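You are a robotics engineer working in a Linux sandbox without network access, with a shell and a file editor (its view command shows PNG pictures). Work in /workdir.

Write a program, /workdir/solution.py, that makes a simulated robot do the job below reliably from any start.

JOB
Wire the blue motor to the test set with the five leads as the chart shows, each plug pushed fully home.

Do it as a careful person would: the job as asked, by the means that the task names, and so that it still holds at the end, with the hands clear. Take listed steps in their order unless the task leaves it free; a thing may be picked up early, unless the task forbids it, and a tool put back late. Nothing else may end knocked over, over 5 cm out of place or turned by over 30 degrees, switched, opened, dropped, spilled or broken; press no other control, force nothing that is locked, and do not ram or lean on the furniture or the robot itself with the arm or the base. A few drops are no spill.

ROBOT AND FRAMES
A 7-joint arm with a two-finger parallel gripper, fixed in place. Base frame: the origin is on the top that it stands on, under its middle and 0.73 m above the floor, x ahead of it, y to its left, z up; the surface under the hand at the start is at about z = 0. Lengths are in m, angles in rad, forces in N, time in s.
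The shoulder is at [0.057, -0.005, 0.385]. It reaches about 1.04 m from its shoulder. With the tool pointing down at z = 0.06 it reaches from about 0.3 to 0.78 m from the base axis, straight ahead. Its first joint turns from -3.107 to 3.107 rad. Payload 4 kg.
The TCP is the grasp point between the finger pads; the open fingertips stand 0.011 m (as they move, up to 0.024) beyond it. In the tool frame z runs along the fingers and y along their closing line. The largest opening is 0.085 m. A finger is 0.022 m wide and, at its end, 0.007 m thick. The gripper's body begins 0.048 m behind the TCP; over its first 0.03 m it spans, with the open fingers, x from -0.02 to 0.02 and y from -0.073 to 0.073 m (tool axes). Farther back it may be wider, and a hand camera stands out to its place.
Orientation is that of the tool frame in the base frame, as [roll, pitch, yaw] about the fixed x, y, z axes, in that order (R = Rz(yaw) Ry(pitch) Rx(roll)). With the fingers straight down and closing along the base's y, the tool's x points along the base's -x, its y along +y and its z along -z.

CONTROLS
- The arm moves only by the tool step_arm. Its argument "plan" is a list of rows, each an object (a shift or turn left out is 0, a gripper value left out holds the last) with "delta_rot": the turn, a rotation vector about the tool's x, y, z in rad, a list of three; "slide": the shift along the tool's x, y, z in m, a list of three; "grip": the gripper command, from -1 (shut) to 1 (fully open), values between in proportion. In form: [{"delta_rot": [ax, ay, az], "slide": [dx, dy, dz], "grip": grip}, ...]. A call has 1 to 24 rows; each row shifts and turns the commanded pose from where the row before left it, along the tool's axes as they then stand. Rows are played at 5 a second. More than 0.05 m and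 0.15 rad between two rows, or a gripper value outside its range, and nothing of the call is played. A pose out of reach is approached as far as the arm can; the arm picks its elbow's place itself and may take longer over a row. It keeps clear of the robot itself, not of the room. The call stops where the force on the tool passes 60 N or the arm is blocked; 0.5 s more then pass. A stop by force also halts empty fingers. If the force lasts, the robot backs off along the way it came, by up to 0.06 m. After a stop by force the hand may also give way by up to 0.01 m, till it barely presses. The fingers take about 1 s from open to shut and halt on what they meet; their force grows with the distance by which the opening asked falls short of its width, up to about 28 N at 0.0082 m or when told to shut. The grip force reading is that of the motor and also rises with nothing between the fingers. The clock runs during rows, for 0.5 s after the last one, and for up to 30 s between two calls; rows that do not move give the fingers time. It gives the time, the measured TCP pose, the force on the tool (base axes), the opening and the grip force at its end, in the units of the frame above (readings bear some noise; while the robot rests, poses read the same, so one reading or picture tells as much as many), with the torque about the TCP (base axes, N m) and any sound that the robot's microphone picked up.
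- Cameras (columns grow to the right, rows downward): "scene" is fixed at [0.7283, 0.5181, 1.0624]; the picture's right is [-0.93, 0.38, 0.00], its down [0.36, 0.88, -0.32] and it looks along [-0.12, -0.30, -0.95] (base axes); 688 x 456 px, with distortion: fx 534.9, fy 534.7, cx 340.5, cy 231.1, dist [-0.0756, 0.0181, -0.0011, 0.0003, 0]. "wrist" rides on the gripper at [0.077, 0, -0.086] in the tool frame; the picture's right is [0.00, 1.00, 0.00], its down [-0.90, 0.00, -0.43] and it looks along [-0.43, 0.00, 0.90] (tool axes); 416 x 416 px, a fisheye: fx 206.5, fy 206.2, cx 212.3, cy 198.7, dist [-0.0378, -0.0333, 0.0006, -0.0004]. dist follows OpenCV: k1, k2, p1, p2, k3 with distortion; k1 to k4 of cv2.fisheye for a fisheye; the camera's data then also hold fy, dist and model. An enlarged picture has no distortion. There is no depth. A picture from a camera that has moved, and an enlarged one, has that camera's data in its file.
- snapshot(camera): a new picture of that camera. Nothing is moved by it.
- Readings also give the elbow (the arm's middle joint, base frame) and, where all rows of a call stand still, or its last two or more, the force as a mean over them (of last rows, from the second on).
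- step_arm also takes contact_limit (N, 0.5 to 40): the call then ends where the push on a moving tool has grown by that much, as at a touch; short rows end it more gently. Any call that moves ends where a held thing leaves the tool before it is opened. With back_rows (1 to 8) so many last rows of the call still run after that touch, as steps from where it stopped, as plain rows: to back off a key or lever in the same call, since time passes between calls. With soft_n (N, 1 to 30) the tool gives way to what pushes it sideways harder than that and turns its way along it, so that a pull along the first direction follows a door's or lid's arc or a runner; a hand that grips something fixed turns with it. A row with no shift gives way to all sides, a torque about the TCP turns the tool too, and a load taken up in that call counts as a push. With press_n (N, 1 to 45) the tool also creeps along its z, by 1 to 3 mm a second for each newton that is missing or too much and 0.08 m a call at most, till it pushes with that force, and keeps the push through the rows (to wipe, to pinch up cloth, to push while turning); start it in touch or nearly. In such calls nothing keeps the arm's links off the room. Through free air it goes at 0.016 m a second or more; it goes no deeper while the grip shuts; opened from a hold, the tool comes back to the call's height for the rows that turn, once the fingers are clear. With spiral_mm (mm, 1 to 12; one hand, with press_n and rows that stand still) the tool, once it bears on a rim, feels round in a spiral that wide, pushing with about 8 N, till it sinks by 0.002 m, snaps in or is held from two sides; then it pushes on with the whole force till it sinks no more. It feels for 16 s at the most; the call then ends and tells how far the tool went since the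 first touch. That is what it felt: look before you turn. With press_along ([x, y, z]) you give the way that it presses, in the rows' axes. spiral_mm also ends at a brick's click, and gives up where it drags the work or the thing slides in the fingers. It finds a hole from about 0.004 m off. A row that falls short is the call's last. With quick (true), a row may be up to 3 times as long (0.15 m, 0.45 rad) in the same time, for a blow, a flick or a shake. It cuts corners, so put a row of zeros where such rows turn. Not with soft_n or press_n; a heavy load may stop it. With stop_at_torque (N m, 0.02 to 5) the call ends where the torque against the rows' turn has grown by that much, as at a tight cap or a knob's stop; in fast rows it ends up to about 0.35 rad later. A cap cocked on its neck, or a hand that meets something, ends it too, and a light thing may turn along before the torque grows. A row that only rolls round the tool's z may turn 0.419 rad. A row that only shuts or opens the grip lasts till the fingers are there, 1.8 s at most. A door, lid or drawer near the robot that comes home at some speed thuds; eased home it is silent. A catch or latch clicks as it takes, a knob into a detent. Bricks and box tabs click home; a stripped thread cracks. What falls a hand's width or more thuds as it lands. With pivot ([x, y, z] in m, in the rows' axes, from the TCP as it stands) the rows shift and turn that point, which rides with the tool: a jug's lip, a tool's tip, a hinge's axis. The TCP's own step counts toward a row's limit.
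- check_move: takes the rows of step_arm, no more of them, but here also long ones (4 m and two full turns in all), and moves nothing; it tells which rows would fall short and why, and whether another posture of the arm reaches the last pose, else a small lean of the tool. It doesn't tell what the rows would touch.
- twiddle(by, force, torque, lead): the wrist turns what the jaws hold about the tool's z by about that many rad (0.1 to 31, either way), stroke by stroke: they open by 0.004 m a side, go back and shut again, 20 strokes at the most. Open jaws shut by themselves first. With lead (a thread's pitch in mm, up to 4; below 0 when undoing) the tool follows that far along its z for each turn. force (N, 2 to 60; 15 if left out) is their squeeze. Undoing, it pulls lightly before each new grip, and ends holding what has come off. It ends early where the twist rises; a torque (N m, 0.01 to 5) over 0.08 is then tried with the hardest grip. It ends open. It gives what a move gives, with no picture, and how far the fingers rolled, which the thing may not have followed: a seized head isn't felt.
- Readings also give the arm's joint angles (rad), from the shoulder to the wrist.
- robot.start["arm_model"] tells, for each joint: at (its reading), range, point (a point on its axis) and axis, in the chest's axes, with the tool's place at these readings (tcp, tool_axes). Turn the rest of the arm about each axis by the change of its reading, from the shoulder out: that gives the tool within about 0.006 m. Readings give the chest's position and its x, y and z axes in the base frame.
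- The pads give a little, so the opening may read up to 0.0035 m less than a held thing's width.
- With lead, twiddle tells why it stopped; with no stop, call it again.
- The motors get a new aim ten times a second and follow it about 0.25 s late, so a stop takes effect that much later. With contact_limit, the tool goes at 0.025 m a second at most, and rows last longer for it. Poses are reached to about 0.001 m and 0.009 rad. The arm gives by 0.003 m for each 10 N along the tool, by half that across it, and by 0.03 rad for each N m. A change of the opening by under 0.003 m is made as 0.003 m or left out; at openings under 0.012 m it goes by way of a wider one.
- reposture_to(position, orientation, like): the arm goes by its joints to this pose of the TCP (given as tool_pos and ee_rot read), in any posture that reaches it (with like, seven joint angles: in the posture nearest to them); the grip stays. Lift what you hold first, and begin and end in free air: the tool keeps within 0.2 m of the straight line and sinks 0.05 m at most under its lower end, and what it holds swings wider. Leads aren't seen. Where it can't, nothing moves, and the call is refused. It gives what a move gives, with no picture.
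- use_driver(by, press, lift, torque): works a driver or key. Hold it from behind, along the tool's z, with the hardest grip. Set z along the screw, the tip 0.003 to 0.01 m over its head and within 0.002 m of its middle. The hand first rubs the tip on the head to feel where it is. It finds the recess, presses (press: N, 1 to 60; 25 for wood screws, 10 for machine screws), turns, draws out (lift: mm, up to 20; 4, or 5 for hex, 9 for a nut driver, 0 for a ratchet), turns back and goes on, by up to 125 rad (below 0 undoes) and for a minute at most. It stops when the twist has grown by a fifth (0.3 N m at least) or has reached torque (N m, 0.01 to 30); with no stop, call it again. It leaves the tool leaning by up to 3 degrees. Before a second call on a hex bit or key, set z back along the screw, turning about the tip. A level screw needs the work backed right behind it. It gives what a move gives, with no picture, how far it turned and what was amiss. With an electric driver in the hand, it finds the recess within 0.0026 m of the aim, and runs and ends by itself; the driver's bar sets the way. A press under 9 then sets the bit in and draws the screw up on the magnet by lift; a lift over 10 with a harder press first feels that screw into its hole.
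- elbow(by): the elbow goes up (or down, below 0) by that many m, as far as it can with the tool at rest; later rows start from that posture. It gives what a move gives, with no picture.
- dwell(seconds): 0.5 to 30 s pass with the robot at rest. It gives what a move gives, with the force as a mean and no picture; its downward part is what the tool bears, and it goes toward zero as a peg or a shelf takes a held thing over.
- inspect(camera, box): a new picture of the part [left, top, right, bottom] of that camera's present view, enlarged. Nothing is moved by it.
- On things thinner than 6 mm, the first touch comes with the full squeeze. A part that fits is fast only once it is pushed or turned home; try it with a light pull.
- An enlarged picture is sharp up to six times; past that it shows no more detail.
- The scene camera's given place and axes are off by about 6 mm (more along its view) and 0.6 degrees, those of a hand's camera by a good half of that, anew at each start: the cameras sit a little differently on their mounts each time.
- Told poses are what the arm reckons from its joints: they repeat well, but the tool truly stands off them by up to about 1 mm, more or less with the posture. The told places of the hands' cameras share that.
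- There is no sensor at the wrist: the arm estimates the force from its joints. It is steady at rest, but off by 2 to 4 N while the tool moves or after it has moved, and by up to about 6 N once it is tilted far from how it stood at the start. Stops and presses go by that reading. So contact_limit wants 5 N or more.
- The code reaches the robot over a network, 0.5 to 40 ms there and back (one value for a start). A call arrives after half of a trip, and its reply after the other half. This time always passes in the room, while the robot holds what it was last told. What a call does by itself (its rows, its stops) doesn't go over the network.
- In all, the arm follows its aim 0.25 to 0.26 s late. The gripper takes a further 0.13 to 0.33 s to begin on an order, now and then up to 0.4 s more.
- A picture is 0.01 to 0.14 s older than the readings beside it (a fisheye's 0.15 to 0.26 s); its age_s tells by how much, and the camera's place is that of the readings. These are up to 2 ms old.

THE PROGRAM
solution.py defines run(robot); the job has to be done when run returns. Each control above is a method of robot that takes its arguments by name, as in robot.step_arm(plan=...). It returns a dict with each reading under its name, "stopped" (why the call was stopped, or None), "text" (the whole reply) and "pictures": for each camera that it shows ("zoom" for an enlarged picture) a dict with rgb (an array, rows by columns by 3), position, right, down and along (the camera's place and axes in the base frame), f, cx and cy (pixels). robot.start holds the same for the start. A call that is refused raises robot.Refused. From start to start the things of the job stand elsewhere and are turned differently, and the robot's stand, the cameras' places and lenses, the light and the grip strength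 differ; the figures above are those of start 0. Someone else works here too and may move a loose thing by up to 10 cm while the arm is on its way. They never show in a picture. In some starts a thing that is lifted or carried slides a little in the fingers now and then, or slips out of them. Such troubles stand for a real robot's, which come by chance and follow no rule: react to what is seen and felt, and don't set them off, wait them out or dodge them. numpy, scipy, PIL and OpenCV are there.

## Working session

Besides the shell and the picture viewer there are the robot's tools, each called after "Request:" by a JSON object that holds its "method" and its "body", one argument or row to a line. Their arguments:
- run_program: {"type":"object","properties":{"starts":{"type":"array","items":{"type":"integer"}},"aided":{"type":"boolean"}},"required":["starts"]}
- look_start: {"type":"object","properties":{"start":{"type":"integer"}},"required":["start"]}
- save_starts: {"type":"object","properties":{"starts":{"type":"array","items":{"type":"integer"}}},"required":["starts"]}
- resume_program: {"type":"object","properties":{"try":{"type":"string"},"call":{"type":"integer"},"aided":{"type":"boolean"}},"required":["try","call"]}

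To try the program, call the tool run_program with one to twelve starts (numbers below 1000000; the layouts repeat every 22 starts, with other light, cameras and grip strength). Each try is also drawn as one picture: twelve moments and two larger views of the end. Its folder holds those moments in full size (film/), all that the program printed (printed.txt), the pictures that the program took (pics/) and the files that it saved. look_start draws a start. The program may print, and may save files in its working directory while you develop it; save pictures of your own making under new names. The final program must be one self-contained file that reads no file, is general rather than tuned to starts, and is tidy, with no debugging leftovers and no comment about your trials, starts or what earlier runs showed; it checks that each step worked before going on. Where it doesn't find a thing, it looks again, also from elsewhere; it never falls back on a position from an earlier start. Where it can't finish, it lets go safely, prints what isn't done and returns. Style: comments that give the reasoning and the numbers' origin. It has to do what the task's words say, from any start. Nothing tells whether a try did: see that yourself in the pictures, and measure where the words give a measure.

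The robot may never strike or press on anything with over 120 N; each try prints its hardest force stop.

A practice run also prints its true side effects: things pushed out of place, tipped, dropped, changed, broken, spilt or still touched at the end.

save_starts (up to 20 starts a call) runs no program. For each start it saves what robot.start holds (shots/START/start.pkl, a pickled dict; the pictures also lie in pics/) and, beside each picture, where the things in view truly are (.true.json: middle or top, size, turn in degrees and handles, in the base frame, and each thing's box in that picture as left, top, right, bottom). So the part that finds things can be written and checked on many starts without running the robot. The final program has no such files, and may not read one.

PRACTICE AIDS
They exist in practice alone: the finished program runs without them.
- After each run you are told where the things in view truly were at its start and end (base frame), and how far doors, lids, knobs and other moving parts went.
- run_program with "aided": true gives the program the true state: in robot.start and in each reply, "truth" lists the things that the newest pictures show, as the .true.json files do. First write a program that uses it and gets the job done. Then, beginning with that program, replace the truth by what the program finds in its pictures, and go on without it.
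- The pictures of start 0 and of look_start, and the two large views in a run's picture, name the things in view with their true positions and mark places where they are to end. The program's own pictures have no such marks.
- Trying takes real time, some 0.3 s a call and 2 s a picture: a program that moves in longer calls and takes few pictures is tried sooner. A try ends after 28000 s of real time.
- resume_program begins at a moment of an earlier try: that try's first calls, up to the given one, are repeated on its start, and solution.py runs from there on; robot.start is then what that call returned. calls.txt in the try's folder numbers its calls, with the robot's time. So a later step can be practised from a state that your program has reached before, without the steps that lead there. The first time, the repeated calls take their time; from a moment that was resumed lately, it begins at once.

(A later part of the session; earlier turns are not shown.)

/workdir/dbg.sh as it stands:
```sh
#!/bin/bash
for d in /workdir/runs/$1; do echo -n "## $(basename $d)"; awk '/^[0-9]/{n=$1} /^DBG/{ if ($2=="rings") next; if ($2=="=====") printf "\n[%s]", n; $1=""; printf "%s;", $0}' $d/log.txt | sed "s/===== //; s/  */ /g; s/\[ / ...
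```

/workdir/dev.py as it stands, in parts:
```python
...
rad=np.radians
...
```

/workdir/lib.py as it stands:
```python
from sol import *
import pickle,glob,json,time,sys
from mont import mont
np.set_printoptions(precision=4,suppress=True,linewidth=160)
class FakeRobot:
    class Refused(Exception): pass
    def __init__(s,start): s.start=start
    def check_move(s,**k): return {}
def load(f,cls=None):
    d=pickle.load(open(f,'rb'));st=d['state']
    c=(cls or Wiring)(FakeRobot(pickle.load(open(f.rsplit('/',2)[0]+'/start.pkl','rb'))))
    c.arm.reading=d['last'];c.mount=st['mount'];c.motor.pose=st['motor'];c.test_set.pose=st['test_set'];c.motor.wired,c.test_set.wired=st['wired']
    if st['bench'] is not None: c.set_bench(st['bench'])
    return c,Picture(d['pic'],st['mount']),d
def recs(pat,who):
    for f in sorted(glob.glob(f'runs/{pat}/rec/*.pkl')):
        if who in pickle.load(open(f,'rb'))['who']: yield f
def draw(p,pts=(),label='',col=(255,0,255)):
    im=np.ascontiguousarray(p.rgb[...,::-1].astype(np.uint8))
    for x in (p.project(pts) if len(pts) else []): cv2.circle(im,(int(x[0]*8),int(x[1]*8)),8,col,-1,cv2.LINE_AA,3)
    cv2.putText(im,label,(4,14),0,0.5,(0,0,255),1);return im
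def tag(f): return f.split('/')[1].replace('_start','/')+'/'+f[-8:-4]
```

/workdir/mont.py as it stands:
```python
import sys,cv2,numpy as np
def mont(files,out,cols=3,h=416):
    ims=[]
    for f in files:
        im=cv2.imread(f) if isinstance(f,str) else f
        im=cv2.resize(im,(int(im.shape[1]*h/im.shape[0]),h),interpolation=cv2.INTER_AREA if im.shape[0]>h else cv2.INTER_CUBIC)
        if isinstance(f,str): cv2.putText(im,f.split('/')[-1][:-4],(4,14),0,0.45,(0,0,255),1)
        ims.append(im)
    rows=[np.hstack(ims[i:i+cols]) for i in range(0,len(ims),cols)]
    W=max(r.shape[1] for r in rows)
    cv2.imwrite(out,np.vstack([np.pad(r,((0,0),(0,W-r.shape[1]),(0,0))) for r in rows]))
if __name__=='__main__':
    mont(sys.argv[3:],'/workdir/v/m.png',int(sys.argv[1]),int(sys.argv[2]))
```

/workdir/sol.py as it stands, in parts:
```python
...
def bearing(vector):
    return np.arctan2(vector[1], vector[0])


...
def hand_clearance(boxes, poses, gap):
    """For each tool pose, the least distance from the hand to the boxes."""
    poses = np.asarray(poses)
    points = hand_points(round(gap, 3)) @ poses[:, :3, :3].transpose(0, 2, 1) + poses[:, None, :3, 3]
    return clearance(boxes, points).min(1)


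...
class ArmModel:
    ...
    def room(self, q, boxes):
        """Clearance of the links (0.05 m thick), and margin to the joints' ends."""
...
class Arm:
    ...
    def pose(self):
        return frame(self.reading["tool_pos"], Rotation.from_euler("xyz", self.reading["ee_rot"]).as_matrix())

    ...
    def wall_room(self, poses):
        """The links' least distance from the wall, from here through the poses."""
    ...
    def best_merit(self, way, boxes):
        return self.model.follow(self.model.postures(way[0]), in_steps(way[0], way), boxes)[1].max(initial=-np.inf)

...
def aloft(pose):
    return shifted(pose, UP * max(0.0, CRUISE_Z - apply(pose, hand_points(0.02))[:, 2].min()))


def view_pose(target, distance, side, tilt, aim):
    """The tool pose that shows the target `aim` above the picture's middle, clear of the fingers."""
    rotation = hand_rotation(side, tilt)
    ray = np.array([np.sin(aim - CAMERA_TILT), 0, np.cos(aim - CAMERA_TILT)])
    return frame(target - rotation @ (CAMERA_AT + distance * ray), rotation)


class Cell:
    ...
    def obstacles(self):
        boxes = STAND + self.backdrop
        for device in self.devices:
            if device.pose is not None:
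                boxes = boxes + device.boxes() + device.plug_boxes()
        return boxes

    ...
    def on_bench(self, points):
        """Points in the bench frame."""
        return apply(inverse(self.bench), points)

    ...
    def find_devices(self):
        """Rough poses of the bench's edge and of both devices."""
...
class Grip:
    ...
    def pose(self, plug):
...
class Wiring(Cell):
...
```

Request:
{"method": "run_program", "body": {
  "starts": [29,32,54,37,51,76,59,35,57,79]
}}

```text
start 29: the program crashed; ended at 0 s after 0 calls; force stops 0; side effects: none; picture: runs/019_start29/film.png
truly, at the start (base frame, m): red test lead middle [0.451, 0.414, 0.002]; red plug middle [0.757, 0.432, 0.006], turned 85.0 degrees; red plug middle [0.145, 0.396, 0.006], turned 67.0 degrees; black test lead middle [0.365, 0.294, 0.002]; black plug middle [0.673, 0.325, 0.006], turned 67.0 degrees; yellow test lead middle [0.486, 0.382, 0.005]; yellow plug middle [0.783, 0.37, 0.006], turned 85.0 degrees; yellow plug middle [0.203, 0.464, 0.006], turned -108.0 degrees; blue test lead middle [0.315, 0.355, 0.002]; blue plug middle [0.624, 0.361, 0.006], turned 51.0 degrees; blue plug middle [0.005, 0.348, 0.006], turned 77.0 degrees; green test lead middle [0.343, 0.432, 0.002]; green plug middle [0.652, 0.449, 0.006], turned 77.0 degrees; green plug middle [0.035, 0.414, 0.006], turned 84.0 degrees; wiring chart middle [0.686, -0.011, 0.133], turned -176.0 degrees; motor test set middle [0.55, 0.208, 0.035], turned -174.0 degrees
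truly, at the end (base frame, m): red test lead middle [0.451, 0.414, 0.002]; red plug middle [0.757, 0.432, 0.006], turned 85.0 degrees; red plug middle [0.145, 0.396, 0.006], turned 67.0 degrees; black test lead middle [0.365, 0.294, 0.002]; black plug middle [0.673, 0.325, 0.006], turned 67.0 degrees; yellow test lead middle [0.486, 0.382, 0.005]; yellow plug middle [0.783, 0.37, 0.006], turned 85.0 degrees; yellow plug middle [0.203, 0.464, 0.006], turned -108.0 degrees; blue test lead middle [0.315, 0.355, 0.002]; blue plug middle [0.624, 0.361, 0.006], turned 51.0 degrees; blue plug middle [0.005, 0.348, 0.006], turned 77.0 degrees; green test lead middle [0.343, 0.432, 0.002]; green plug middle [0.652, 0.449, 0.006], turned 77.0 degrees; green plug middle [0.035, 0.414, 0.006], turned 84.0 degrees; wiring chart middle [0.686, -0.011, 0.133], turned -176.0 degrees; motor test set middle [0.55, 0.208, 0.035], turned -174.0 degrees
Traceback (most recent call last):
  File "/workdir/exp.py", line 20, in run
    import trap;trap.go(c,n)
                ~~~~~~~^^^^^
  File "/workdir/trap.py", line 68, in go
    c.survey();c.measure_edge()
    ~~~~~~~~^^
  File "/workdir/sol.py", line 1041, in survey
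    self.find_devices()
    ~~~~~~~~~~~~~~~~~^^
  File "/workdir/sol.py", line 1018, in find_devices
    self.locate(device)
    ~~~~~~~~~~~^^^^^^^^
  File "/workdir/sol.py", line 1026, in locate
    raise Trouble(f"the {device.name} is not to be seen")
sol.Trouble: the motor is not to be seen

start 32: the program ran to its end; ended at 125 s after 111 calls; force stops 0; side effects: none; picture: runs/019_start32/film.png
truly, at the start (base frame, m): red test lead middle [0.62, 0.329, 0.004]; red plug middle [0.927, 0.304, 0.006], turned 81.0 degrees; red plug middle [0.315, 0.371, 0.006], turned 69.0 degrees; black test lead middle [0.48, 0.227, 0.002]; black plug middle [0.786, 0.278, 0.006], turned 71.0 degrees; black plug middle [0.175, 0.176, 0.006], turned 80.0 degrees; yellow test lead middle [0.491, 0.432, 0.002]; yellow plug middle [0.8, 0.436, 0.006], turned 63.0 degrees; yellow plug middle [0.181, 0.428, 0.006], turned 59.0 degrees; blue test lead middle [0.552, 0.35, 0.002]; blue plug middle [0.858, 0.372, 0.006], turned -87.0 degrees; blue plug middle [0.244, 0.338, 0.006], turned 66.0 degrees; green test lead middle [0.45, 0.333, 0.004]; green plug middle [0.754, 0.386, 0.007], turned -169.0 degrees; green plug middle [0.145, 0.29, 0.006], turned 96.0 degrees; blue motor middle [0.376, 0.194, 0.069], turned -175.0 degrees
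truly, at the end (base frame, m): red test lead middle [0.62, 0.329, 0.004]; red plug middle [0.927, 0.304, 0.006], turned 81.0 degrees; red plug middle [0.315, 0.371, 0.006], turned 69.0 degrees; black test lead middle [0.481, 0.227, 0.002]; black plug middle [0.786, 0.278, 0.006], turned 61.0 degrees; black plug middle [0.175, 0.176, 0.006], turned 78.0 degrees; yellow test lead middle [0.491, 0.432, 0.002]; yellow plug middle [0.8, 0.436, 0.006], turned 63.0 degrees; yellow plug middle [0.181, 0.428, 0.006], turned 59.0 degrees; blue test lead middle [0.552, 0.35, 0.002]; blue plug middle [0.858, 0.372, 0.006], turned -87.0 degrees; blue plug middle [0.244, 0.338, 0.006], turned 66.0 degrees; green test lead middle [0.45, 0.333, 0.004]; green plug middle [0.754, 0.386, 0.007], turned -169.0 degrees; green plug middle [0.145, 0.29, 0.006], turned 96.0 degrees; blue motor middle [0.387, 0.187, 0.069], turned -171.0 degrees

start 54: the program ran to its end; ended at 124 s after 105 calls; force stops 0; side effects: none; picture: runs/019_start54/film.png
truly, at the start (base frame, m): red test lead middle [0.62, 0.329, 0.004]; red plug middle [0.927, 0.304, 0.006], turned 81.0 degrees; red plug middle [0.315, 0.371, 0.006], turned 69.0 degrees; black test lead middle [0.481, 0.227, 0.002]; black plug middle [0.786, 0.277, 0.006], turned 70.0 degrees; black plug middle [0.175, 0.176, 0.006], turned 80.0 degrees; yellow test lead middle [0.491, 0.432, 0.002]; yellow plug middle [0.801, 0.436, 0.006], turned 63.0 degrees; yellow plug middle [0.182, 0.428, 0.006], turned 58.0 degrees; blue test lead middle [0.552, 0.35, 0.002]; blue plug middle [0.858, 0.371, 0.006], turned -87.0 degrees; blue plug middle [0.244, 0.338, 0.006], turned 66.0 degrees; green test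 lead middle [0.451, 0.333, 0.004]; green plug middle [0.754, 0.386, 0.007], turned -169.0 degrees; green plug middle [0.146, 0.29, 0.006], turned 96.0 degrees; blue motor middle [0.376, 0.194, 0.069], turned -175.0 degrees
truly, at the end (base frame, m): red test lead middle [0.62, 0.329, 0.004]; red plug middle [0.927, 0.304, 0.006], turned 81.0 degrees; red plug middle [0.315, 0.371, 0.006], turned 69.0 degrees; black test lead middle [0.481, 0.227, 0.002]; black plug middle [0.786, 0.277, 0.006], turned 70.0 degrees; black plug middle [0.175, 0.176, 0.006], turned 80.0 degrees; yellow test lead middle [0.491, 0.432, 0.002]; yellow plug middle [0.801, 0.436, 0.006], turned 63.0 degrees; yellow plug middle [0.182, 0.428, 0.006], turned 58.0 degrees; blue test lead middle [0.552, 0.35, 0.002]; blue plug middle [0.858, 0.371, 0.006], turned -87.0 degrees; blue plug middle [0.244, 0.338, 0.006], turned 66.0 degrees; green test lead middle [0.451, 0.333, 0.004]; green plug middle [0.754, 0.386, 0.007], turned -169.0 degrees; green plug middle [0.146, 0.29, 0.006], turned 96.0 degrees; blue motor middle [0.376, 0.194, 0.069], turned -175.0 degrees

start 37: the program ran to its end; ended at 121 s after 105 calls; force stops 0; side effects: none; picture: runs/019_start37/film.png
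truly, at the start (base frame, m): red test lead middle [0.605, 0.305, 0.002]; red plug middle [0.914, 0.29, 0.006], turned 55.0 degrees; red plug middle [0.295, 0.32, 0.006], turned 44.0 degrees; black test lead middle [0.512, 0.173, 0.002]; black plug middle [0.813, 0.231, 0.006], turned 92.0 degrees; black plug middle [0.212, 0.106, 0.006], turned 102.0 degrees; yellow test lead middle [0.498, 0.389, 0.002]; yellow plug middle [0.808, 0.39, 0.006], turned 63.0 degrees; yellow plug middle [0.189, 0.388, 0.006], turned 58.0 degrees; blue test lead middle [0.448, 0.287, 0.002]; blue plug middle [0.755, 0.262, 0.006], turned -30.0 degrees; blue plug middle [0.139, 0.288, 0.006], turned 78.0 degrees; green test lead middle [0.489, 0.344, 0.002]; green plug middle [0.798, 0.344, 0.006], turned 77.0 degrees; green plug middle [0.179, 0.343, 0.006], turned 78.0 degrees; blue motor middle [0.384, 0.135, 0.069], turned -178.0 degrees
truly, at the end (base frame, m): red test lead middle [0.605, 0.305, 0.002]; red plug middle [0.914, 0.29, 0.006], turned 55.0 degrees; red plug middle [0.295, 0.32, 0.006], turned 44.0 degrees; black test lead middle [0.512, 0.173, 0.002]; black plug middle [0.813, 0.231, 0.006], turned 91.0 degrees; black plug middle [0.212, 0.106, 0.006], turned 100.0 degrees; yellow test lead middle [0.498, 0.389, 0.002]; yellow plug middle [0.808, 0.39, 0.006], turned 63.0 degrees; yellow plug middle [0.189, 0.388, 0.006], turned 58.0 degrees; blue test lead middle [0.448, 0.287, 0.002]; blue plug middle [0.755, 0.262, 0.006], turned -30.0 degrees; blue plug middle [0.139, 0.288, 0.006], turned 78.0 degrees; green test lead middle [0.489, 0.344, 0.002]; green plug middle [0.798, 0.344, 0.006], turned 77.0 degrees; green plug middle [0.179, 0.343, 0.006], turned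 78.0 degrees; blue motor middle [0.383, 0.133, 0.069], turned -176.0 degrees

start 51: the program crashed; ended at 0 s after 0 calls; force stops 0; side effects: none; picture: runs/019_start51/film.png
truly, at the start (base frame, m): red test lead middle [0.451, 0.414, 0.002]; red plug middle [0.757, 0.432, 0.006], turned 85.0 degrees; red plug middle [0.145, 0.396, 0.006], turned 67.0 degrees; black test lead middle [0.365, 0.294, 0.002]; black plug middle [0.673, 0.325, 0.006], turned 67.0 degrees; black plug middle [0.057, 0.262, 0.006], turned 76.0 degrees; yellow test lead middle [0.486, 0.382, 0.005]; yellow plug middle [0.783, 0.37, 0.006], turned 85.0 degrees; yellow plug middle [0.203, 0.464, 0.006], turned -108.0 degrees; blue test lead middle [0.315, 0.355, 0.002]; blue plug middle [0.624, 0.361, 0.006], turned 51.0 degrees; blue plug middle [0.005, 0.348, 0.006], turned 77.0 degrees; green test lead middle [0.343, 0.432, 0.002]; green plug middle [0.652, 0.449, 0.006], turned 77.0 degrees; green plug middle [0.035, 0.414, 0.006], turned 84.0 degrees; wiring chart middle [0.686, -0.011, 0.133], turned -176.0 degrees
truly, at the end (base frame, m): red test lead middle [0.451, 0.414, 0.002]; red plug middle [0.757, 0.432, 0.006], turned 85.0 degrees; red plug middle [0.145, 0.396, 0.006], turned 67.0 degrees; black test lead middle [0.365, 0.294, 0.002]; black plug middle [0.673, 0.325, 0.006], turned 67.0 degrees; black plug middle [0.057, 0.262, 0.006], turned 76.0 degrees; yellow test lead middle [0.486, 0.382, 0.005]; yellow plug middle [0.783, 0.37, 0.006], turned 85.0 degrees; yellow plug middle [0.203, 0.464, 0.006], turned -108.0 degrees; blue test lead middle [0.315, 0.355, 0.002]; blue plug middle [0.624, 0.361, 0.006], turned 51.0 degrees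; blue plug middle [0.005, 0.348, 0.006], turned 77.0 degrees; green test lead middle [0.343, 0.432, 0.002]; green plug middle [0.652, 0.449, 0.006], turned 77.0 degrees; green plug middle [0.035, 0.414, 0.006], turned 84.0 degrees; wiring chart middle [0.686, -0.011, 0.133], turned -176.0 degrees
Traceback (most recent call last):
  File "/workdir/exp.py", line 20, in run
    import trap;trap.go(c,n)
                ~~~~~~~^^^^^
  File "/workdir/trap.py", line 68, in go
    c.survey();c.measure_edge()
    ~~~~~~~~^^
  File "/workdir/sol.py", line 1041, in survey
    self.find_devices()
    ~~~~~~~~~~~~~~~~~^^
  File "/workdir/sol.py", line 1018, in find_devices
    self.locate(device)
    ~~~~~~~~~~~^^^^^^^^
  File "/workdir/sol.py", line 1026, in locate
    raise Trouble(f"the {device.name} is not to be seen")
sol.Trouble: the motor is not to be seen

start 76: the program ran to its end; ended at 169 s after 137 calls; force stops 0; side effects: none; picture: runs/019_start76/film.png
truly, at the start (base frame, m): red test lead middle [0.62, 0.329, 0.004]; red plug middle [0.927, 0.304, 0.006], turned 81.0 degrees; red plug middle [0.315, 0.371, 0.006], turned 69.0 degrees; black test lead middle [0.481, 0.227, 0.002]; black plug middle [0.786, 0.277, 0.006], turned 70.0 degrees; black plug middle [0.175, 0.176, 0.006], turned 80.0 degrees; yellow test lead middle [0.491, 0.432, 0.002]; yellow plug middle [0.801, 0.436, 0.006], turned 63.0 degrees; yellow plug middle [0.182, 0.428, 0.006], turned 58.0 degrees; blue test lead middle [0.552, 0.35, 0.002]; blue plug middle [0.858, 0.371, 0.006], turned -87.0 degrees; blue plug middle [0.244, 0.338, 0.006], turned 66.0 degrees; green test lead middle [0.451, 0.333, 0.004]; green plug middle [0.754, 0.386, 0.007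], turned -169.0 degrees; green plug middle [0.146, 0.29, 0.006], turned 96.0 degrees; blue motor middle [0.376, 0.194, 0.069], turned -175.0 degrees
truly, at the end (base frame, m): red test lead middle [0.62, 0.329, 0.004]; red plug middle [0.927, 0.304, 0.006], turned 81.0 degrees; red plug middle [0.315, 0.371, 0.006], turned 69.0 degrees; black test lead middle [0.47, 0.234, 0.002]; black plug middle [0.774, 0.275, 0.006], turned 58.0 degrees; black plug middle [0.167, 0.26, 0.006], turned 23.0 degrees; yellow test lead middle [0.491, 0.432, 0.002]; yellow plug middle [0.801, 0.436, 0.006], turned 63.0 degrees; yellow plug middle [0.182, 0.428, 0.006], turned 58.0 degrees; blue test lead middle [0.552, 0.35, 0.002]; blue plug middle [0.858, 0.371, 0.006], turned -87.0 degrees; blue plug middle [0.244, 0.338, 0.006], turned 66.0 degrees; green test lead middle [0.451, 0.333, 0.004]; green plug middle [0.754, 0.386, 0.007], turned -169.0 degrees; green plug middle [0.146, 0.29, 0.006], turned 96.0 degrees; blue motor middle [0.376, 0.194, 0.069], turned -175.0 degrees

start 59: the program ran to its end; ended at 156 s after 128 calls; force stops 0; side effects: none; picture: runs/019_start59/film.png
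truly, at the start (base frame, m): red test lead middle [0.605, 0.305, 0.002]; red plug middle [0.914, 0.29, 0.006], turned 55.0 degrees; red plug middle [0.295, 0.32, 0.006], turned 44.0 degrees; black test lead middle [0.512, 0.173, 0.002]; black plug middle [0.813, 0.231, 0.006], turned 92.0 degrees; black plug middle [0.212, 0.106, 0.006], turned 102.0 degrees; yellow test lead middle [0.498, 0.389, 0.002]; yellow plug middle [0.808, 0.39, 0.006], turned 63.0 degrees; yellow plug middle [0.189, 0.388, 0.006], turned 58.0 degrees; blue test lead middle [0.448, 0.287, 0.002]; blue plug middle [0.755, 0.262, 0.006], turned -30.0 degrees; blue plug middle [0.139, 0.288, 0.006], turned 78.0 degrees; green test lead middle [0.489, 0.344, 0.002]; green plug middle [0.798, 0.344, 0.006], turned 77.0 degrees; green plug middle [0.179, 0.343, 0.006], turned 78.0 degrees; blue motor middle [0.384, 0.135, 0.069], turned -178.0 degrees
truly, at the end (base frame, m): red test lead middle [0.605, 0.305, 0.002]; red plug middle [0.914, 0.29, 0.006], turned 55.0 degrees; red plug middle [0.295, 0.32, 0.006], turned 44.0 degrees; black test lead middle [0.512, 0.173, 0.002]; black plug middle [0.813, 0.231, 0.006], turned 92.0 degrees; black plug middle [0.212, 0.106, 0.006], turned 102.0 degrees; yellow test lead middle [0.498, 0.389, 0.002]; yellow plug middle [0.808, 0.39, 0.006], turned 63.0 degrees; yellow plug middle [0.189, 0.388, 0.006], turned 58.0 degrees; blue test lead middle [0.448, 0.287, 0.002]; blue plug middle [0.755, 0.262, 0.006], turned -30.0 degrees; blue plug middle [0.139, 0.288, 0.006], turned 78.0 degrees; green test lead middle [0.489, 0.344, 0.002]; green plug middle [0.798, 0.344, 0.006], turned 77.0 degrees; green plug middle [0.179, 0.343, 0.006], turned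 78.0 degrees; blue motor middle [0.384, 0.135, 0.069], turned -178.0 degrees

start 35: the program ran to its end; ended at 213 s after 159 calls; force stops 0; side effects: none; picture: runs/019_start35/film.png
truly, at the start (base frame, m): red test lead middle [0.47, 0.303, 0.003]; red plug middle [0.779, 0.307, 0.006], turned -80.0 degrees; red plug middle [0.16, 0.306, 0.006], turned 84.0 degrees; black test lead middle [0.55, 0.184, 0.002]; black plug middle [0.852, 0.115, 0.006], turned -104.0 degrees; black plug middle [0.248, 0.25, 0.011], turned -62.0 degrees; yellow test lead middle [0.593, 0.362, 0.002]; yellow plug middle [0.902, 0.351, 0.006], turned 61.0 degrees; yellow plug middle [0.283, 0.372, 0.006], turned 49.0 degrees; blue test lead middle [0.428, 0.27, 0.003]; blue plug middle [0.733, 0.26, 0.006], turned 102.0 degrees; blue plug middle [0.127, 0.27, 0.006], turned 94.0 degrees; green test lead middle [0.435, 0.295, 0.002]; green plug middle [0.738, 0.341, 0.006], turned 64.0 degrees; green plug middle [0.137, 0.221, 0.006], turned 69.0 degrees; wiring chart middle [0.686, -0.104, 0.133], turned -175.0 degrees
truly, at the end (base frame, m): red test lead middle [0.47, 0.303, 0.003]; red plug middle [0.779, 0.307, 0.006], turned -83.0 degrees; red plug middle [0.16, 0.306, 0.006], turned 88.0 degrees; black test lead middle [0.597, 0.19, 0.01]; black plug middle [0.869, 0.092, 0.007], turned 83.0 degrees; black plug middle [0.34, 0.247, 0.007], turned -156.0 degrees; yellow test lead middle [0.593, 0.362, 0.002]; yellow plug middle [0.902, 0.351, 0.006], turned 61.0 degrees; yellow plug middle [0.283, 0.372, 0.006], turned 49.0 degrees; blue test lead middle [0.428, 0.27, 0.003]; blue plug middle [0.734, 0.26, 0.006], turned 89.0 degrees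; blue plug middle [0.126, 0.27, 0.006], turned 95.0 degrees; green test lead middle [0.434, 0.295, 0.002]; green plug middle [0.738, 0.341, 0.006], turned 63.0 degrees; green plug middle [0.137, 0.221, 0.006], turned 88.0 degrees; motor test set middle [0.644, 0.171, 0.038], turned 157.0 degrees

start 57: the program ran to its end; ended at 202 s after 150 calls; force stops 0; side effects: none; picture: runs/019_start57/film.png
truly, at the start (base frame, m): red test lead middle [0.47, 0.303, 0.003]; red plug middle [0.779, 0.307, 0.006], turned -80.0 degrees; red plug middle [0.16, 0.306, 0.006], turned 84.0 degrees; black test lead middle [0.55, 0.184, 0.002]; black plug middle [0.248, 0.25, 0.011], turned -62.0 degrees; yellow test lead middle [0.593, 0.362, 0.002]; yellow plug middle [0.902, 0.351, 0.006], turned 61.0 degrees; yellow plug middle [0.283, 0.372, 0.006], turned 49.0 degrees; blue test lead middle [0.428, 0.27, 0.003]; blue plug middle [0.733, 0.26, 0.006], turned 102.0 degrees; blue plug middle [0.127, 0.27, 0.006], turned 94.0 degrees; green test lead middle [0.435, 0.295, 0.002]; green plug middle [0.738, 0.341, 0.006], turned 64.0 degrees; green plug middle [0.137, 0.221, 0.006], turned 69.0 degrees; blue motor middle [0.326, 0.154, 0.069], turned -179.0 degrees; motor test set middle [0.613, 0.139, 0.038], turned 179.0 degrees
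truly, at the end (base frame, m): red test lead middle [0.454, 0.28, 0.003]; red plug middle [0.762, 0.306, 0.006], turned -85.0 degrees; red plug middle [0.152, 0.304, 0.006], turned 58.0 degrees; black test lead middle [0.55, 0.185, 0.003]; black plug middle [0.852, 0.115, 0.006], turned -103.0 degrees; black plug middle [0.256, 0.207, 0.007], turned -47.0 degrees; yellow test lead middle [0.593, 0.362, 0.002]; yellow plug middle [0.902, 0.351, 0.006], turned 61.0 degrees; yellow plug middle [0.283, 0.372, 0.006], turned 49.0 degrees; blue test lead middle [0.424, 0.25, 0.003]; blue plug middle [0.732, 0.26, 0.006], turned 79.0 degrees; blue plug middle [0.118, 0.271, 0.006], turned -105.0 degrees; green test lead middle [0.431, 0.278, 0.002]; green plug middle [0.732, 0.342, 0.006], turned 70.0 degrees; green plug middle [0.128, 0.219, 0.006], turned 54.0 degrees; motor test set middle [0.613, 0.14, 0.038], turned 179.0 degrees

start 79: the program ran to its end; ended at 159 s after 134 calls; force stops 0; side effects: none; picture: runs/019_start79/film.png
truly, at the start (base frame, m): red test lead middle [0.47, 0.303, 0.003]; red plug middle [0.779, 0.307, 0.006], turned -80.0 degrees; red plug middle [0.16, 0.306, 0.006], turned 84.0 degrees; black test lead middle [0.55, 0.184, 0.002]; black plug middle [0.852, 0.115, 0.006], turned -104.0 degrees; black plug middle [0.248, 0.25, 0.011], turned -62.0 degrees; yellow test lead middle [0.593, 0.362, 0.002]; yellow plug middle [0.902, 0.351, 0.006], turned 61.0 degrees; yellow plug middle [0.283, 0.372, 0.006], turned 49.0 degrees; blue test lead middle [0.428, 0.27, 0.003]; blue plug middle [0.733, 0.26, 0.006], turned 102.0 degrees; blue plug middle [0.127, 0.27, 0.006], turned 94.0 degrees; green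 test lead middle [0.435, 0.295, 0.002]; green plug middle [0.738, 0.341, 0.006], turned 64.0 degrees; green plug middle [0.137, 0.221, 0.006], turned 69.0 degrees; blue motor middle [0.326, 0.154, 0.069], turned -179.0 degrees
truly, at the end (base frame, m): red test lead middle [0.47, 0.303, 0.003]; red plug middle [0.779, 0.307, 0.006], turned -81.0 degrees; red plug middle [0.16, 0.306, 0.006], turned 86.0 degrees; black test lead middle [0.547, 0.202, 0.004]; black plug middle [0.838, 0.124, 0.008], turned 86.0 degrees; black plug middle [0.285, 0.342, 0.006], turned -134.0 degrees; yellow test lead middle [0.593, 0.362, 0.002]; yellow plug middle [0.902, 0.351, 0.006], turned 61.0 degrees; yellow plug middle [0.283, 0.372, 0.006], turned -91.0 degrees; blue test lead middle [0.427, 0.27, 0.003]; blue plug middle [0.733, 0.26, 0.006], turned -99.0 degrees; blue plug middle [0.126, 0.27, 0.006], turned 91.0 degrees; green test lead middle [0.434, 0.295, 0.002]; green plug middle [0.738, 0.341, 0.006], turned 64.0 degrees; green plug middle [0.137, 0.221, 0.006], turned 96.0 degrees; motor test set middle [0.607, 0.15, 0.038], turned -175.0 degrees
```

```bash
cd /workdir; ./dbg.sh '019*' | cut -c1-900; python - <<'E'
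from lib import *
ims=[]
for r in ('32','54','37'):
    fs=[f for f in sorted(glob.glob(f'runs/019_start{r}/rec/*.pkl')) if pickle.load(open(f,'rb'))['who']=='']
    ims+=[np.ascontiguousarray(pickle.load(open(f,'rb'))['pic']['rgb'][...,::-1]) for f in fs][:4]
mont(ims,'v/m.png',4,300)
E
```

```text
## 019_start29
[] END 0 t .0 real 11;

## 019_start32 travel True; up [-3 -2 -5] [-4 -4 -16] 1.4; up [-3 0 -5] [-6 -4 -26] 1.4; up [-1 -1 0] [-7 -4 -25] 1.7; up [-2 0 0] [-12 -4 -24] 11.1; up [-1 0 0] [-14 -4 -22] 11.1; swing STOP [-1 6 9] [0 0 0] .0;
[111] END 0 t 124.8 real 101;

## 019_start35 hold dict_values([.015,.018,(.6108652381980153),(.20943951023931956),True,.0]) .0 0; pull [-10 14 19] 7 12.7; pull [-9 15 21] 13 12.7; pull [-8 15 22] 24 12.7; pull [-7 16 24] 26 12.7; pull [-6 16 24] 26 12.7; pull [-5 16 24] 13 12.7; ended False 13 .0127;
[159] END 0 t 212.8 real 204;

## 019_start37 travel True; up STOP [0 -6 0] [0 1 -2] 3.0;
[105] END 0 t 121.1 real 101;

## 019_start51
[] END 0 t .0 real 11;

## 019_start54 travel True; up STOP [-2 4 -2] [2 -1 -4] 28.8;
[105] END 0 t 123.6 real 96;

## 019_start57 hold dict_values([.015,.018,(.6108652381980153),(.20943951023931956),True,.0]) .0 0; pull [-7 22 13] 7 13.2; pull [-5 23 14] 11 12.7; pull [-4 23 15] 12 13.5; pull [-3 23 16] 18 13.2; pull [-2 23 14] 7 13.2; ended False 7 .0132;
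[150] END 0 t 202.1 real 210;

## 019_start59 near plug [-.183 -.026 -.131]; no haul; no haul;
[128] END 0 t 155.9 real 124;

## 019_start76 near plug [-.212 -.002 -.132]; hold dict_values([.015,.018,(.3490658503988659),(.0),False,.0]) .0 0; no haul;
[137] END 0 t 169.1 real 140;

## 019_start79 hold dict_values([.015,.018,(.3490658503988659),(.0),False,.0]) .0 0; pull [17 5 7] 7 12.8; pull [17 6 8] 14 13.2; pull [16 7 7] 5 13.2; ended False 5 .0132;
[134] END 0 t 159.3 real 174;
```

View /workdir/v/m.png

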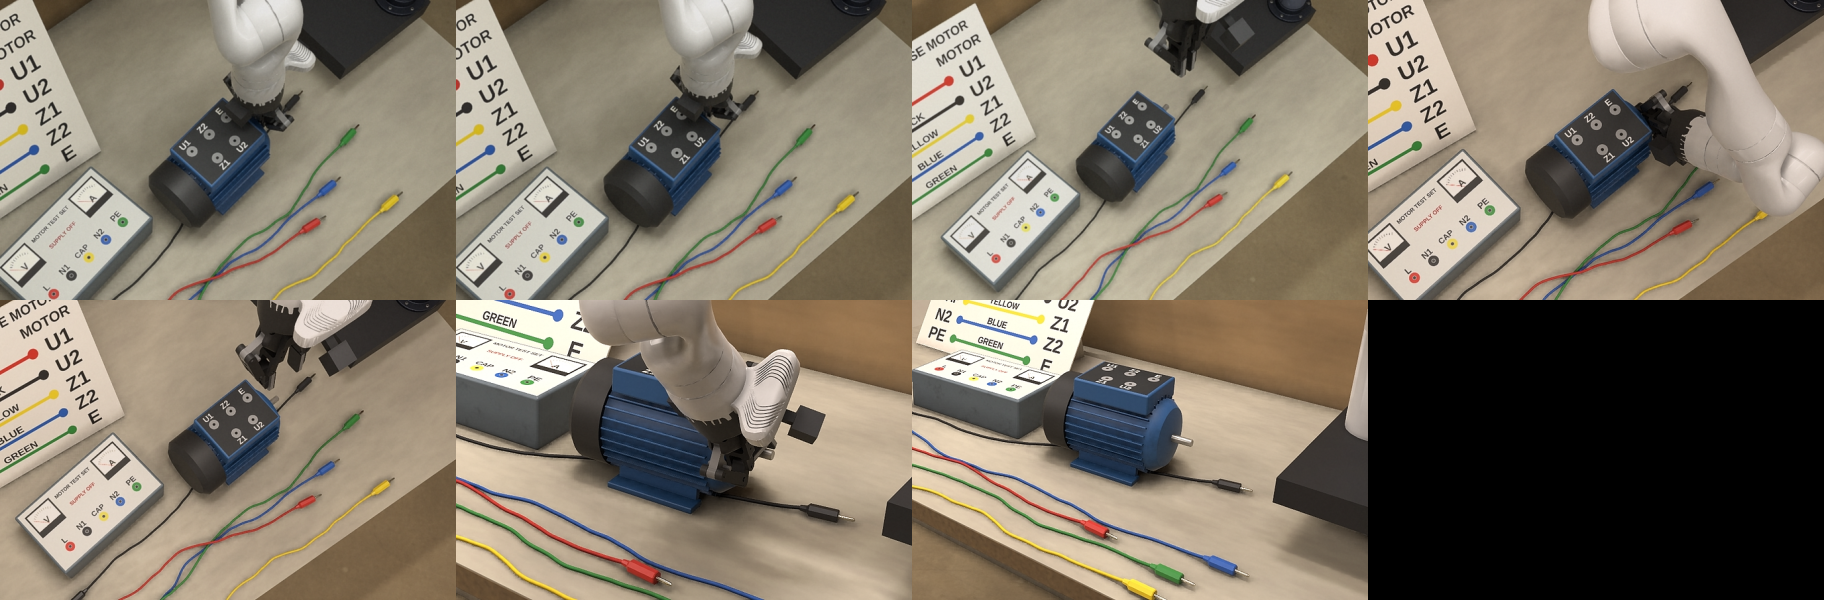

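```bash
cd /workdir; for r in 32 54 37; do echo "## $r"; grep -B7 -A2 "STOP" runs/019_start$r/log.txt | grep -v "^DBG\| pic " | sed 's/ q \[[^]]*\]//; s/ t [0-9.]*//' | cut -c1-230; done;  for r in 35 57 79; do echo "## $r"; grep -B5 "DBG ended" runs/019_start$r/log.txt | grep -v "^DBG\| pic " | sed 's/ q \[[^]]*\]//; s/ t [0-9.]*//' | cut -c1-230; done; python - <<'E'
from lib import *
ims=[]
for r in ('35','57','79'):
    fs=[f for f in sorted(glob.glob(f'runs/019_start{r}/rec/*.pkl')) if pickle.load(open(f,'rb'))['who']=='']
    ims+=[np.ascontiguousarray(pickle.load(open(f,'rb'))['pic']['rgb'][...,::-1]) for f in fs if 'model' not in pickle.load(open(f,'rb'))['pic']][-3:]
mont(ims,'v/m.png',3,330)
E
```

```text
## 32
96 step p [0.2915, 0.1875, 0.0995] F [-12.4, -4.0, -24.3] gap 0.0111 attempt/play 
97 step p [0.297, 0.1876, 0.1087] F [-14.3, -4.1, -21.9] gap 0.0111 attempt/play 
99 step p [0.3011, 0.1721, 0.1169] F [-0.4, 0.1, -0.4] gap 0.0 attempt/play ['stopped in row 6: the held thing left the tool; the commanded pose is now the me']
101 step p [0.3011, 0.1721, 0.1169] F [-0.3, 0.0, -0.4] gap 0.01 let_go/open_to/play 
## 54
87 step p [0.278, 0.1921, 0.0636] F [0.7, 3.9, 3.5] gap 0.036 settle_at/move/attempt/play 
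88 step p [0.2773, 0.1888, 0.0629] F [1.8, 3.6, 0.3] gap 0.0364 settle_at/move/attempt/play 
89 step p [0.2772, 0.1891, 0.0634] F [0.4, 2.1, 0.9] gap 0.0364 settle_at/move/attempt/play 
90 step p [0.2786, 0.1897, 0.064] F [0.7, 0.7, 2.9] gap 0.036 settle_at/move/attempt/play 
91 step p [0.2783, 0.1913, 0.0633] F [-1.1, 1.5, 2.5] gap 0.032 open_to/play 
92 dwel p [0.2783, 0.1913, 0.0633] F [-1.2, 1.3, 2.4] gap 0.032 rest 
93 step p [0.2791, 0.1936, 0.0688] F [2.1, -0.7, -4.1] gap 0.0288 attempt/play ['stopped in row 3: the held thing left the tool; the commanded pose is now the me']
95 step p [0.2794, 0.1931, 0.0693] F [0.1, 0.7, -0.7] gap 0.0396 let_go/open_to/play 
## 37
87 step p [0.2847, 0.1429, 0.0646] F [1.6, 11.8, 3.5] gap 0.0355 settle_at/move/attempt/play 
88 step p [0.2846, 0.1398, 0.0632] F [3.8, 18.9, 1.2] gap 0.0365 settle_at/move/attempt/play 
89 step p [0.284, 0.1367, 0.063] F [3.2, 18.4, 0.1] gap 0.0365 settle_at/move/attempt/play 
90 step p [0.284, 0.1368, 0.0634] F [2.2, 17.9, 0.1] gap 0.036 settle_at/move/attempt/play 
91 step p [0.2841, 0.1335, 0.0653] F [0.2, 11.7, 0.5] gap 0.0305 open_to/play 
92 dwel p [0.2841, 0.1335, 0.0653] F [0.0, 12.1, 0.6] gap 0.0305 rest 
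93 step p [0.2875, 0.1309, 0.0711] F [0.4, 0.6, -1.5] gap 0.03 attempt/play ['stopped in row 2: the held thing left the tool; the commanded pose is now the me']
95 step p [0.2875, 0.132, 0.0716] F [-1.3, 1.8, 1.0] gap 0.042 let_go/open_to/play 
## 35
143 step p [0.5682, 0.2995, 0.2671] F [-4.3, -1.9, -26.5] gap 0.0127 attempt/play 
145 step p [0.5741, 0.3013, 0.2655] F [-1.6, -0.6, -13.7] gap 0.0127 attempt/play ['stopped in row 7: the arm was blocked; the commanded pose is now the measured on']
## 57
129 step p [0.5984, 0.3757, 0.184] F [-10.1, -7.6, -13.2] gap 0.0132 attempt/play 
130 step p [0.607, 0.3743, 0.1702] F [-3.8, -4.0, -4.8] gap 0.0132 attempt/play ['stopped in row 6: the arm was blocked; the commanded pose is now the measured on']
## 79
115 step p [0.7615, 0.1989, 0.1009] F [1.1, -10.4, -10.0] gap 0.0132 attempt/play 
116 step p [0.7538, 0.215, 0.0992] F [0.0, -3.2, -4.4] gap 0.0132 attempt/play ['stopped in row 6: the arm was blocked; the commanded pose is now the measured on']
```

View /workdir/v/m.png

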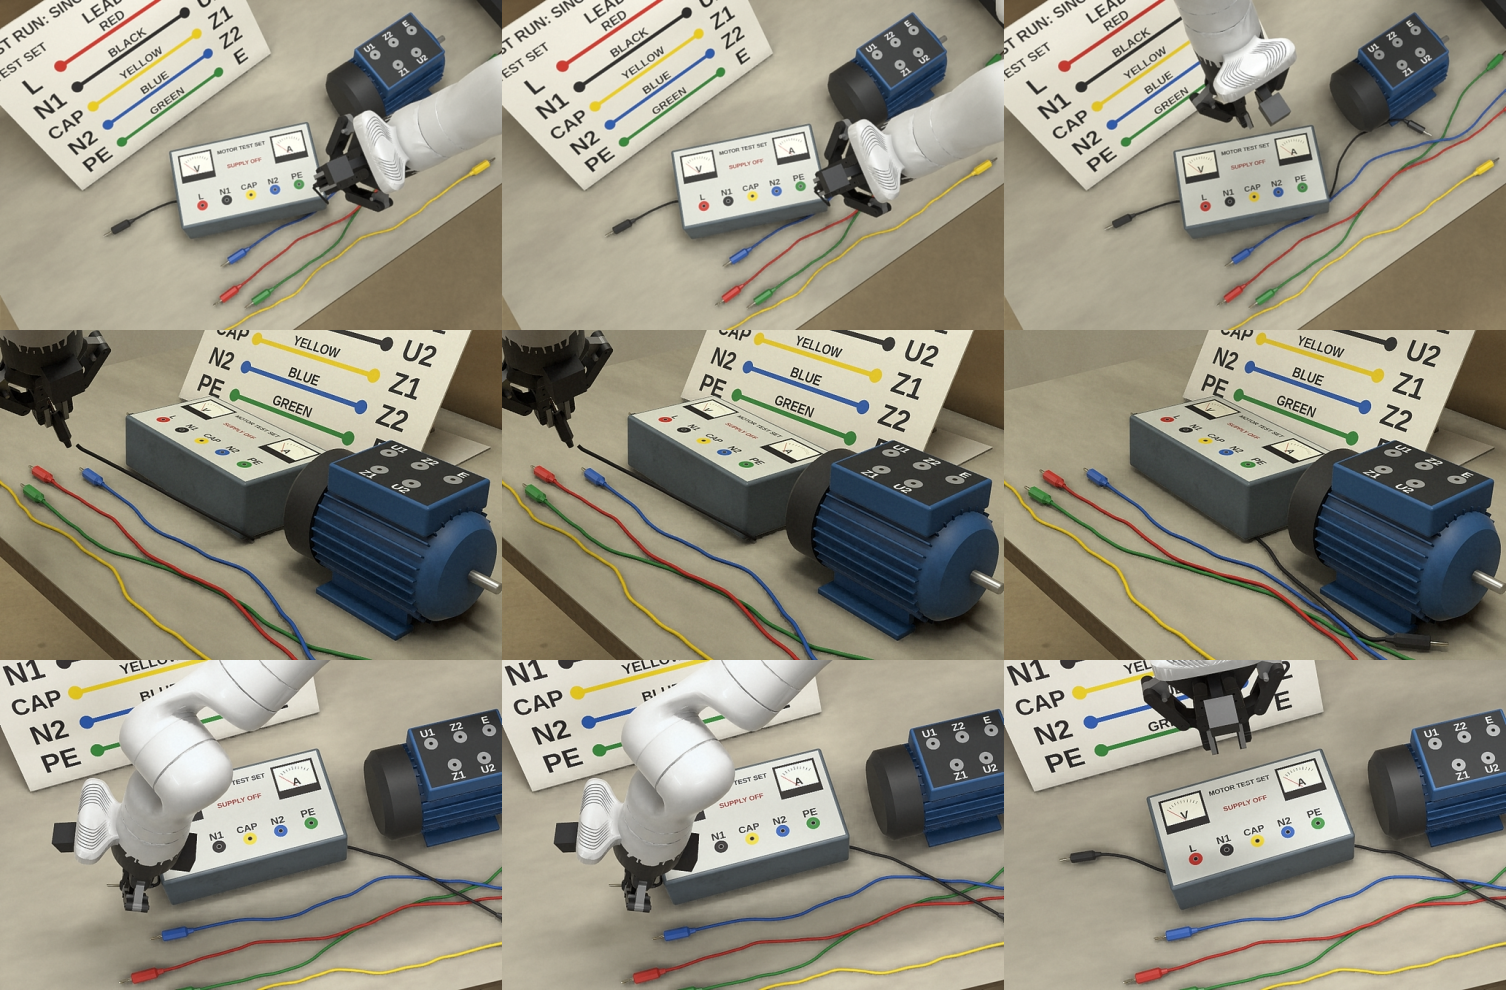

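```bash
cd /workdir; cat > t.py <<'E'
from lay import *
st=pickle.load(open(f'shots/29/start.pkl','rb'));c=Wiring(FakeRobot(st))
c.locate=lambda d:None
c.find_devices()
print(c.motor.pose[:3,3],c.test_set.pose[:3,3],c.bench[:3,3],np.degrees(bearing(c.bench[:3,0])),c.on_bench([0,0,0]))
arm=c.arm;boxes=c.obstacles()+[BENCH]
print('room now',arm.model.room(arm.joints,boxes),arm.wall_room([arm.pose]),hand_clearance(boxes,[arm.pose],arm.gap),[round(float(hand_clearance([b],[arm.pose],arm.gap)[0]),3) for b in boxes])
for sw in (0,45,-45,90,-90,180):
    p=view_pose(c.motor.pose[:3,3],.3,rad(sw),CAMERA_TILT-rad(15),rad(15));way=[aloft(p),p]
    print(sw,hand_clearance(boxes,[p],arm.gap),arm.best_merit(way,boxes))
E
python t.py
```

```text
[0.249 0.253 0.138] [0.5387 0.2028 0.07  ] [0.5538 0.5157 0.    ] -0.3612291212355809 [-0.5505 -0.5192  0.    ]
room now (array([-0.0424]), array([0.6113])) -0.04282185902758147 [0.084] [0.422, 0.473, 0.084, 0.131, 0.28, 0.264, 0.251, 0.363, 0.44, 0.212, 0.282]
0 [0.1393] 0.9828905599887726
45 [0.1603] 0.5993851519445618
-45 [0.1726] 1.0
90 [0.177] 0.8597635966248695
-90 [0.177] 1.0
180 [0.176] 1.0
```

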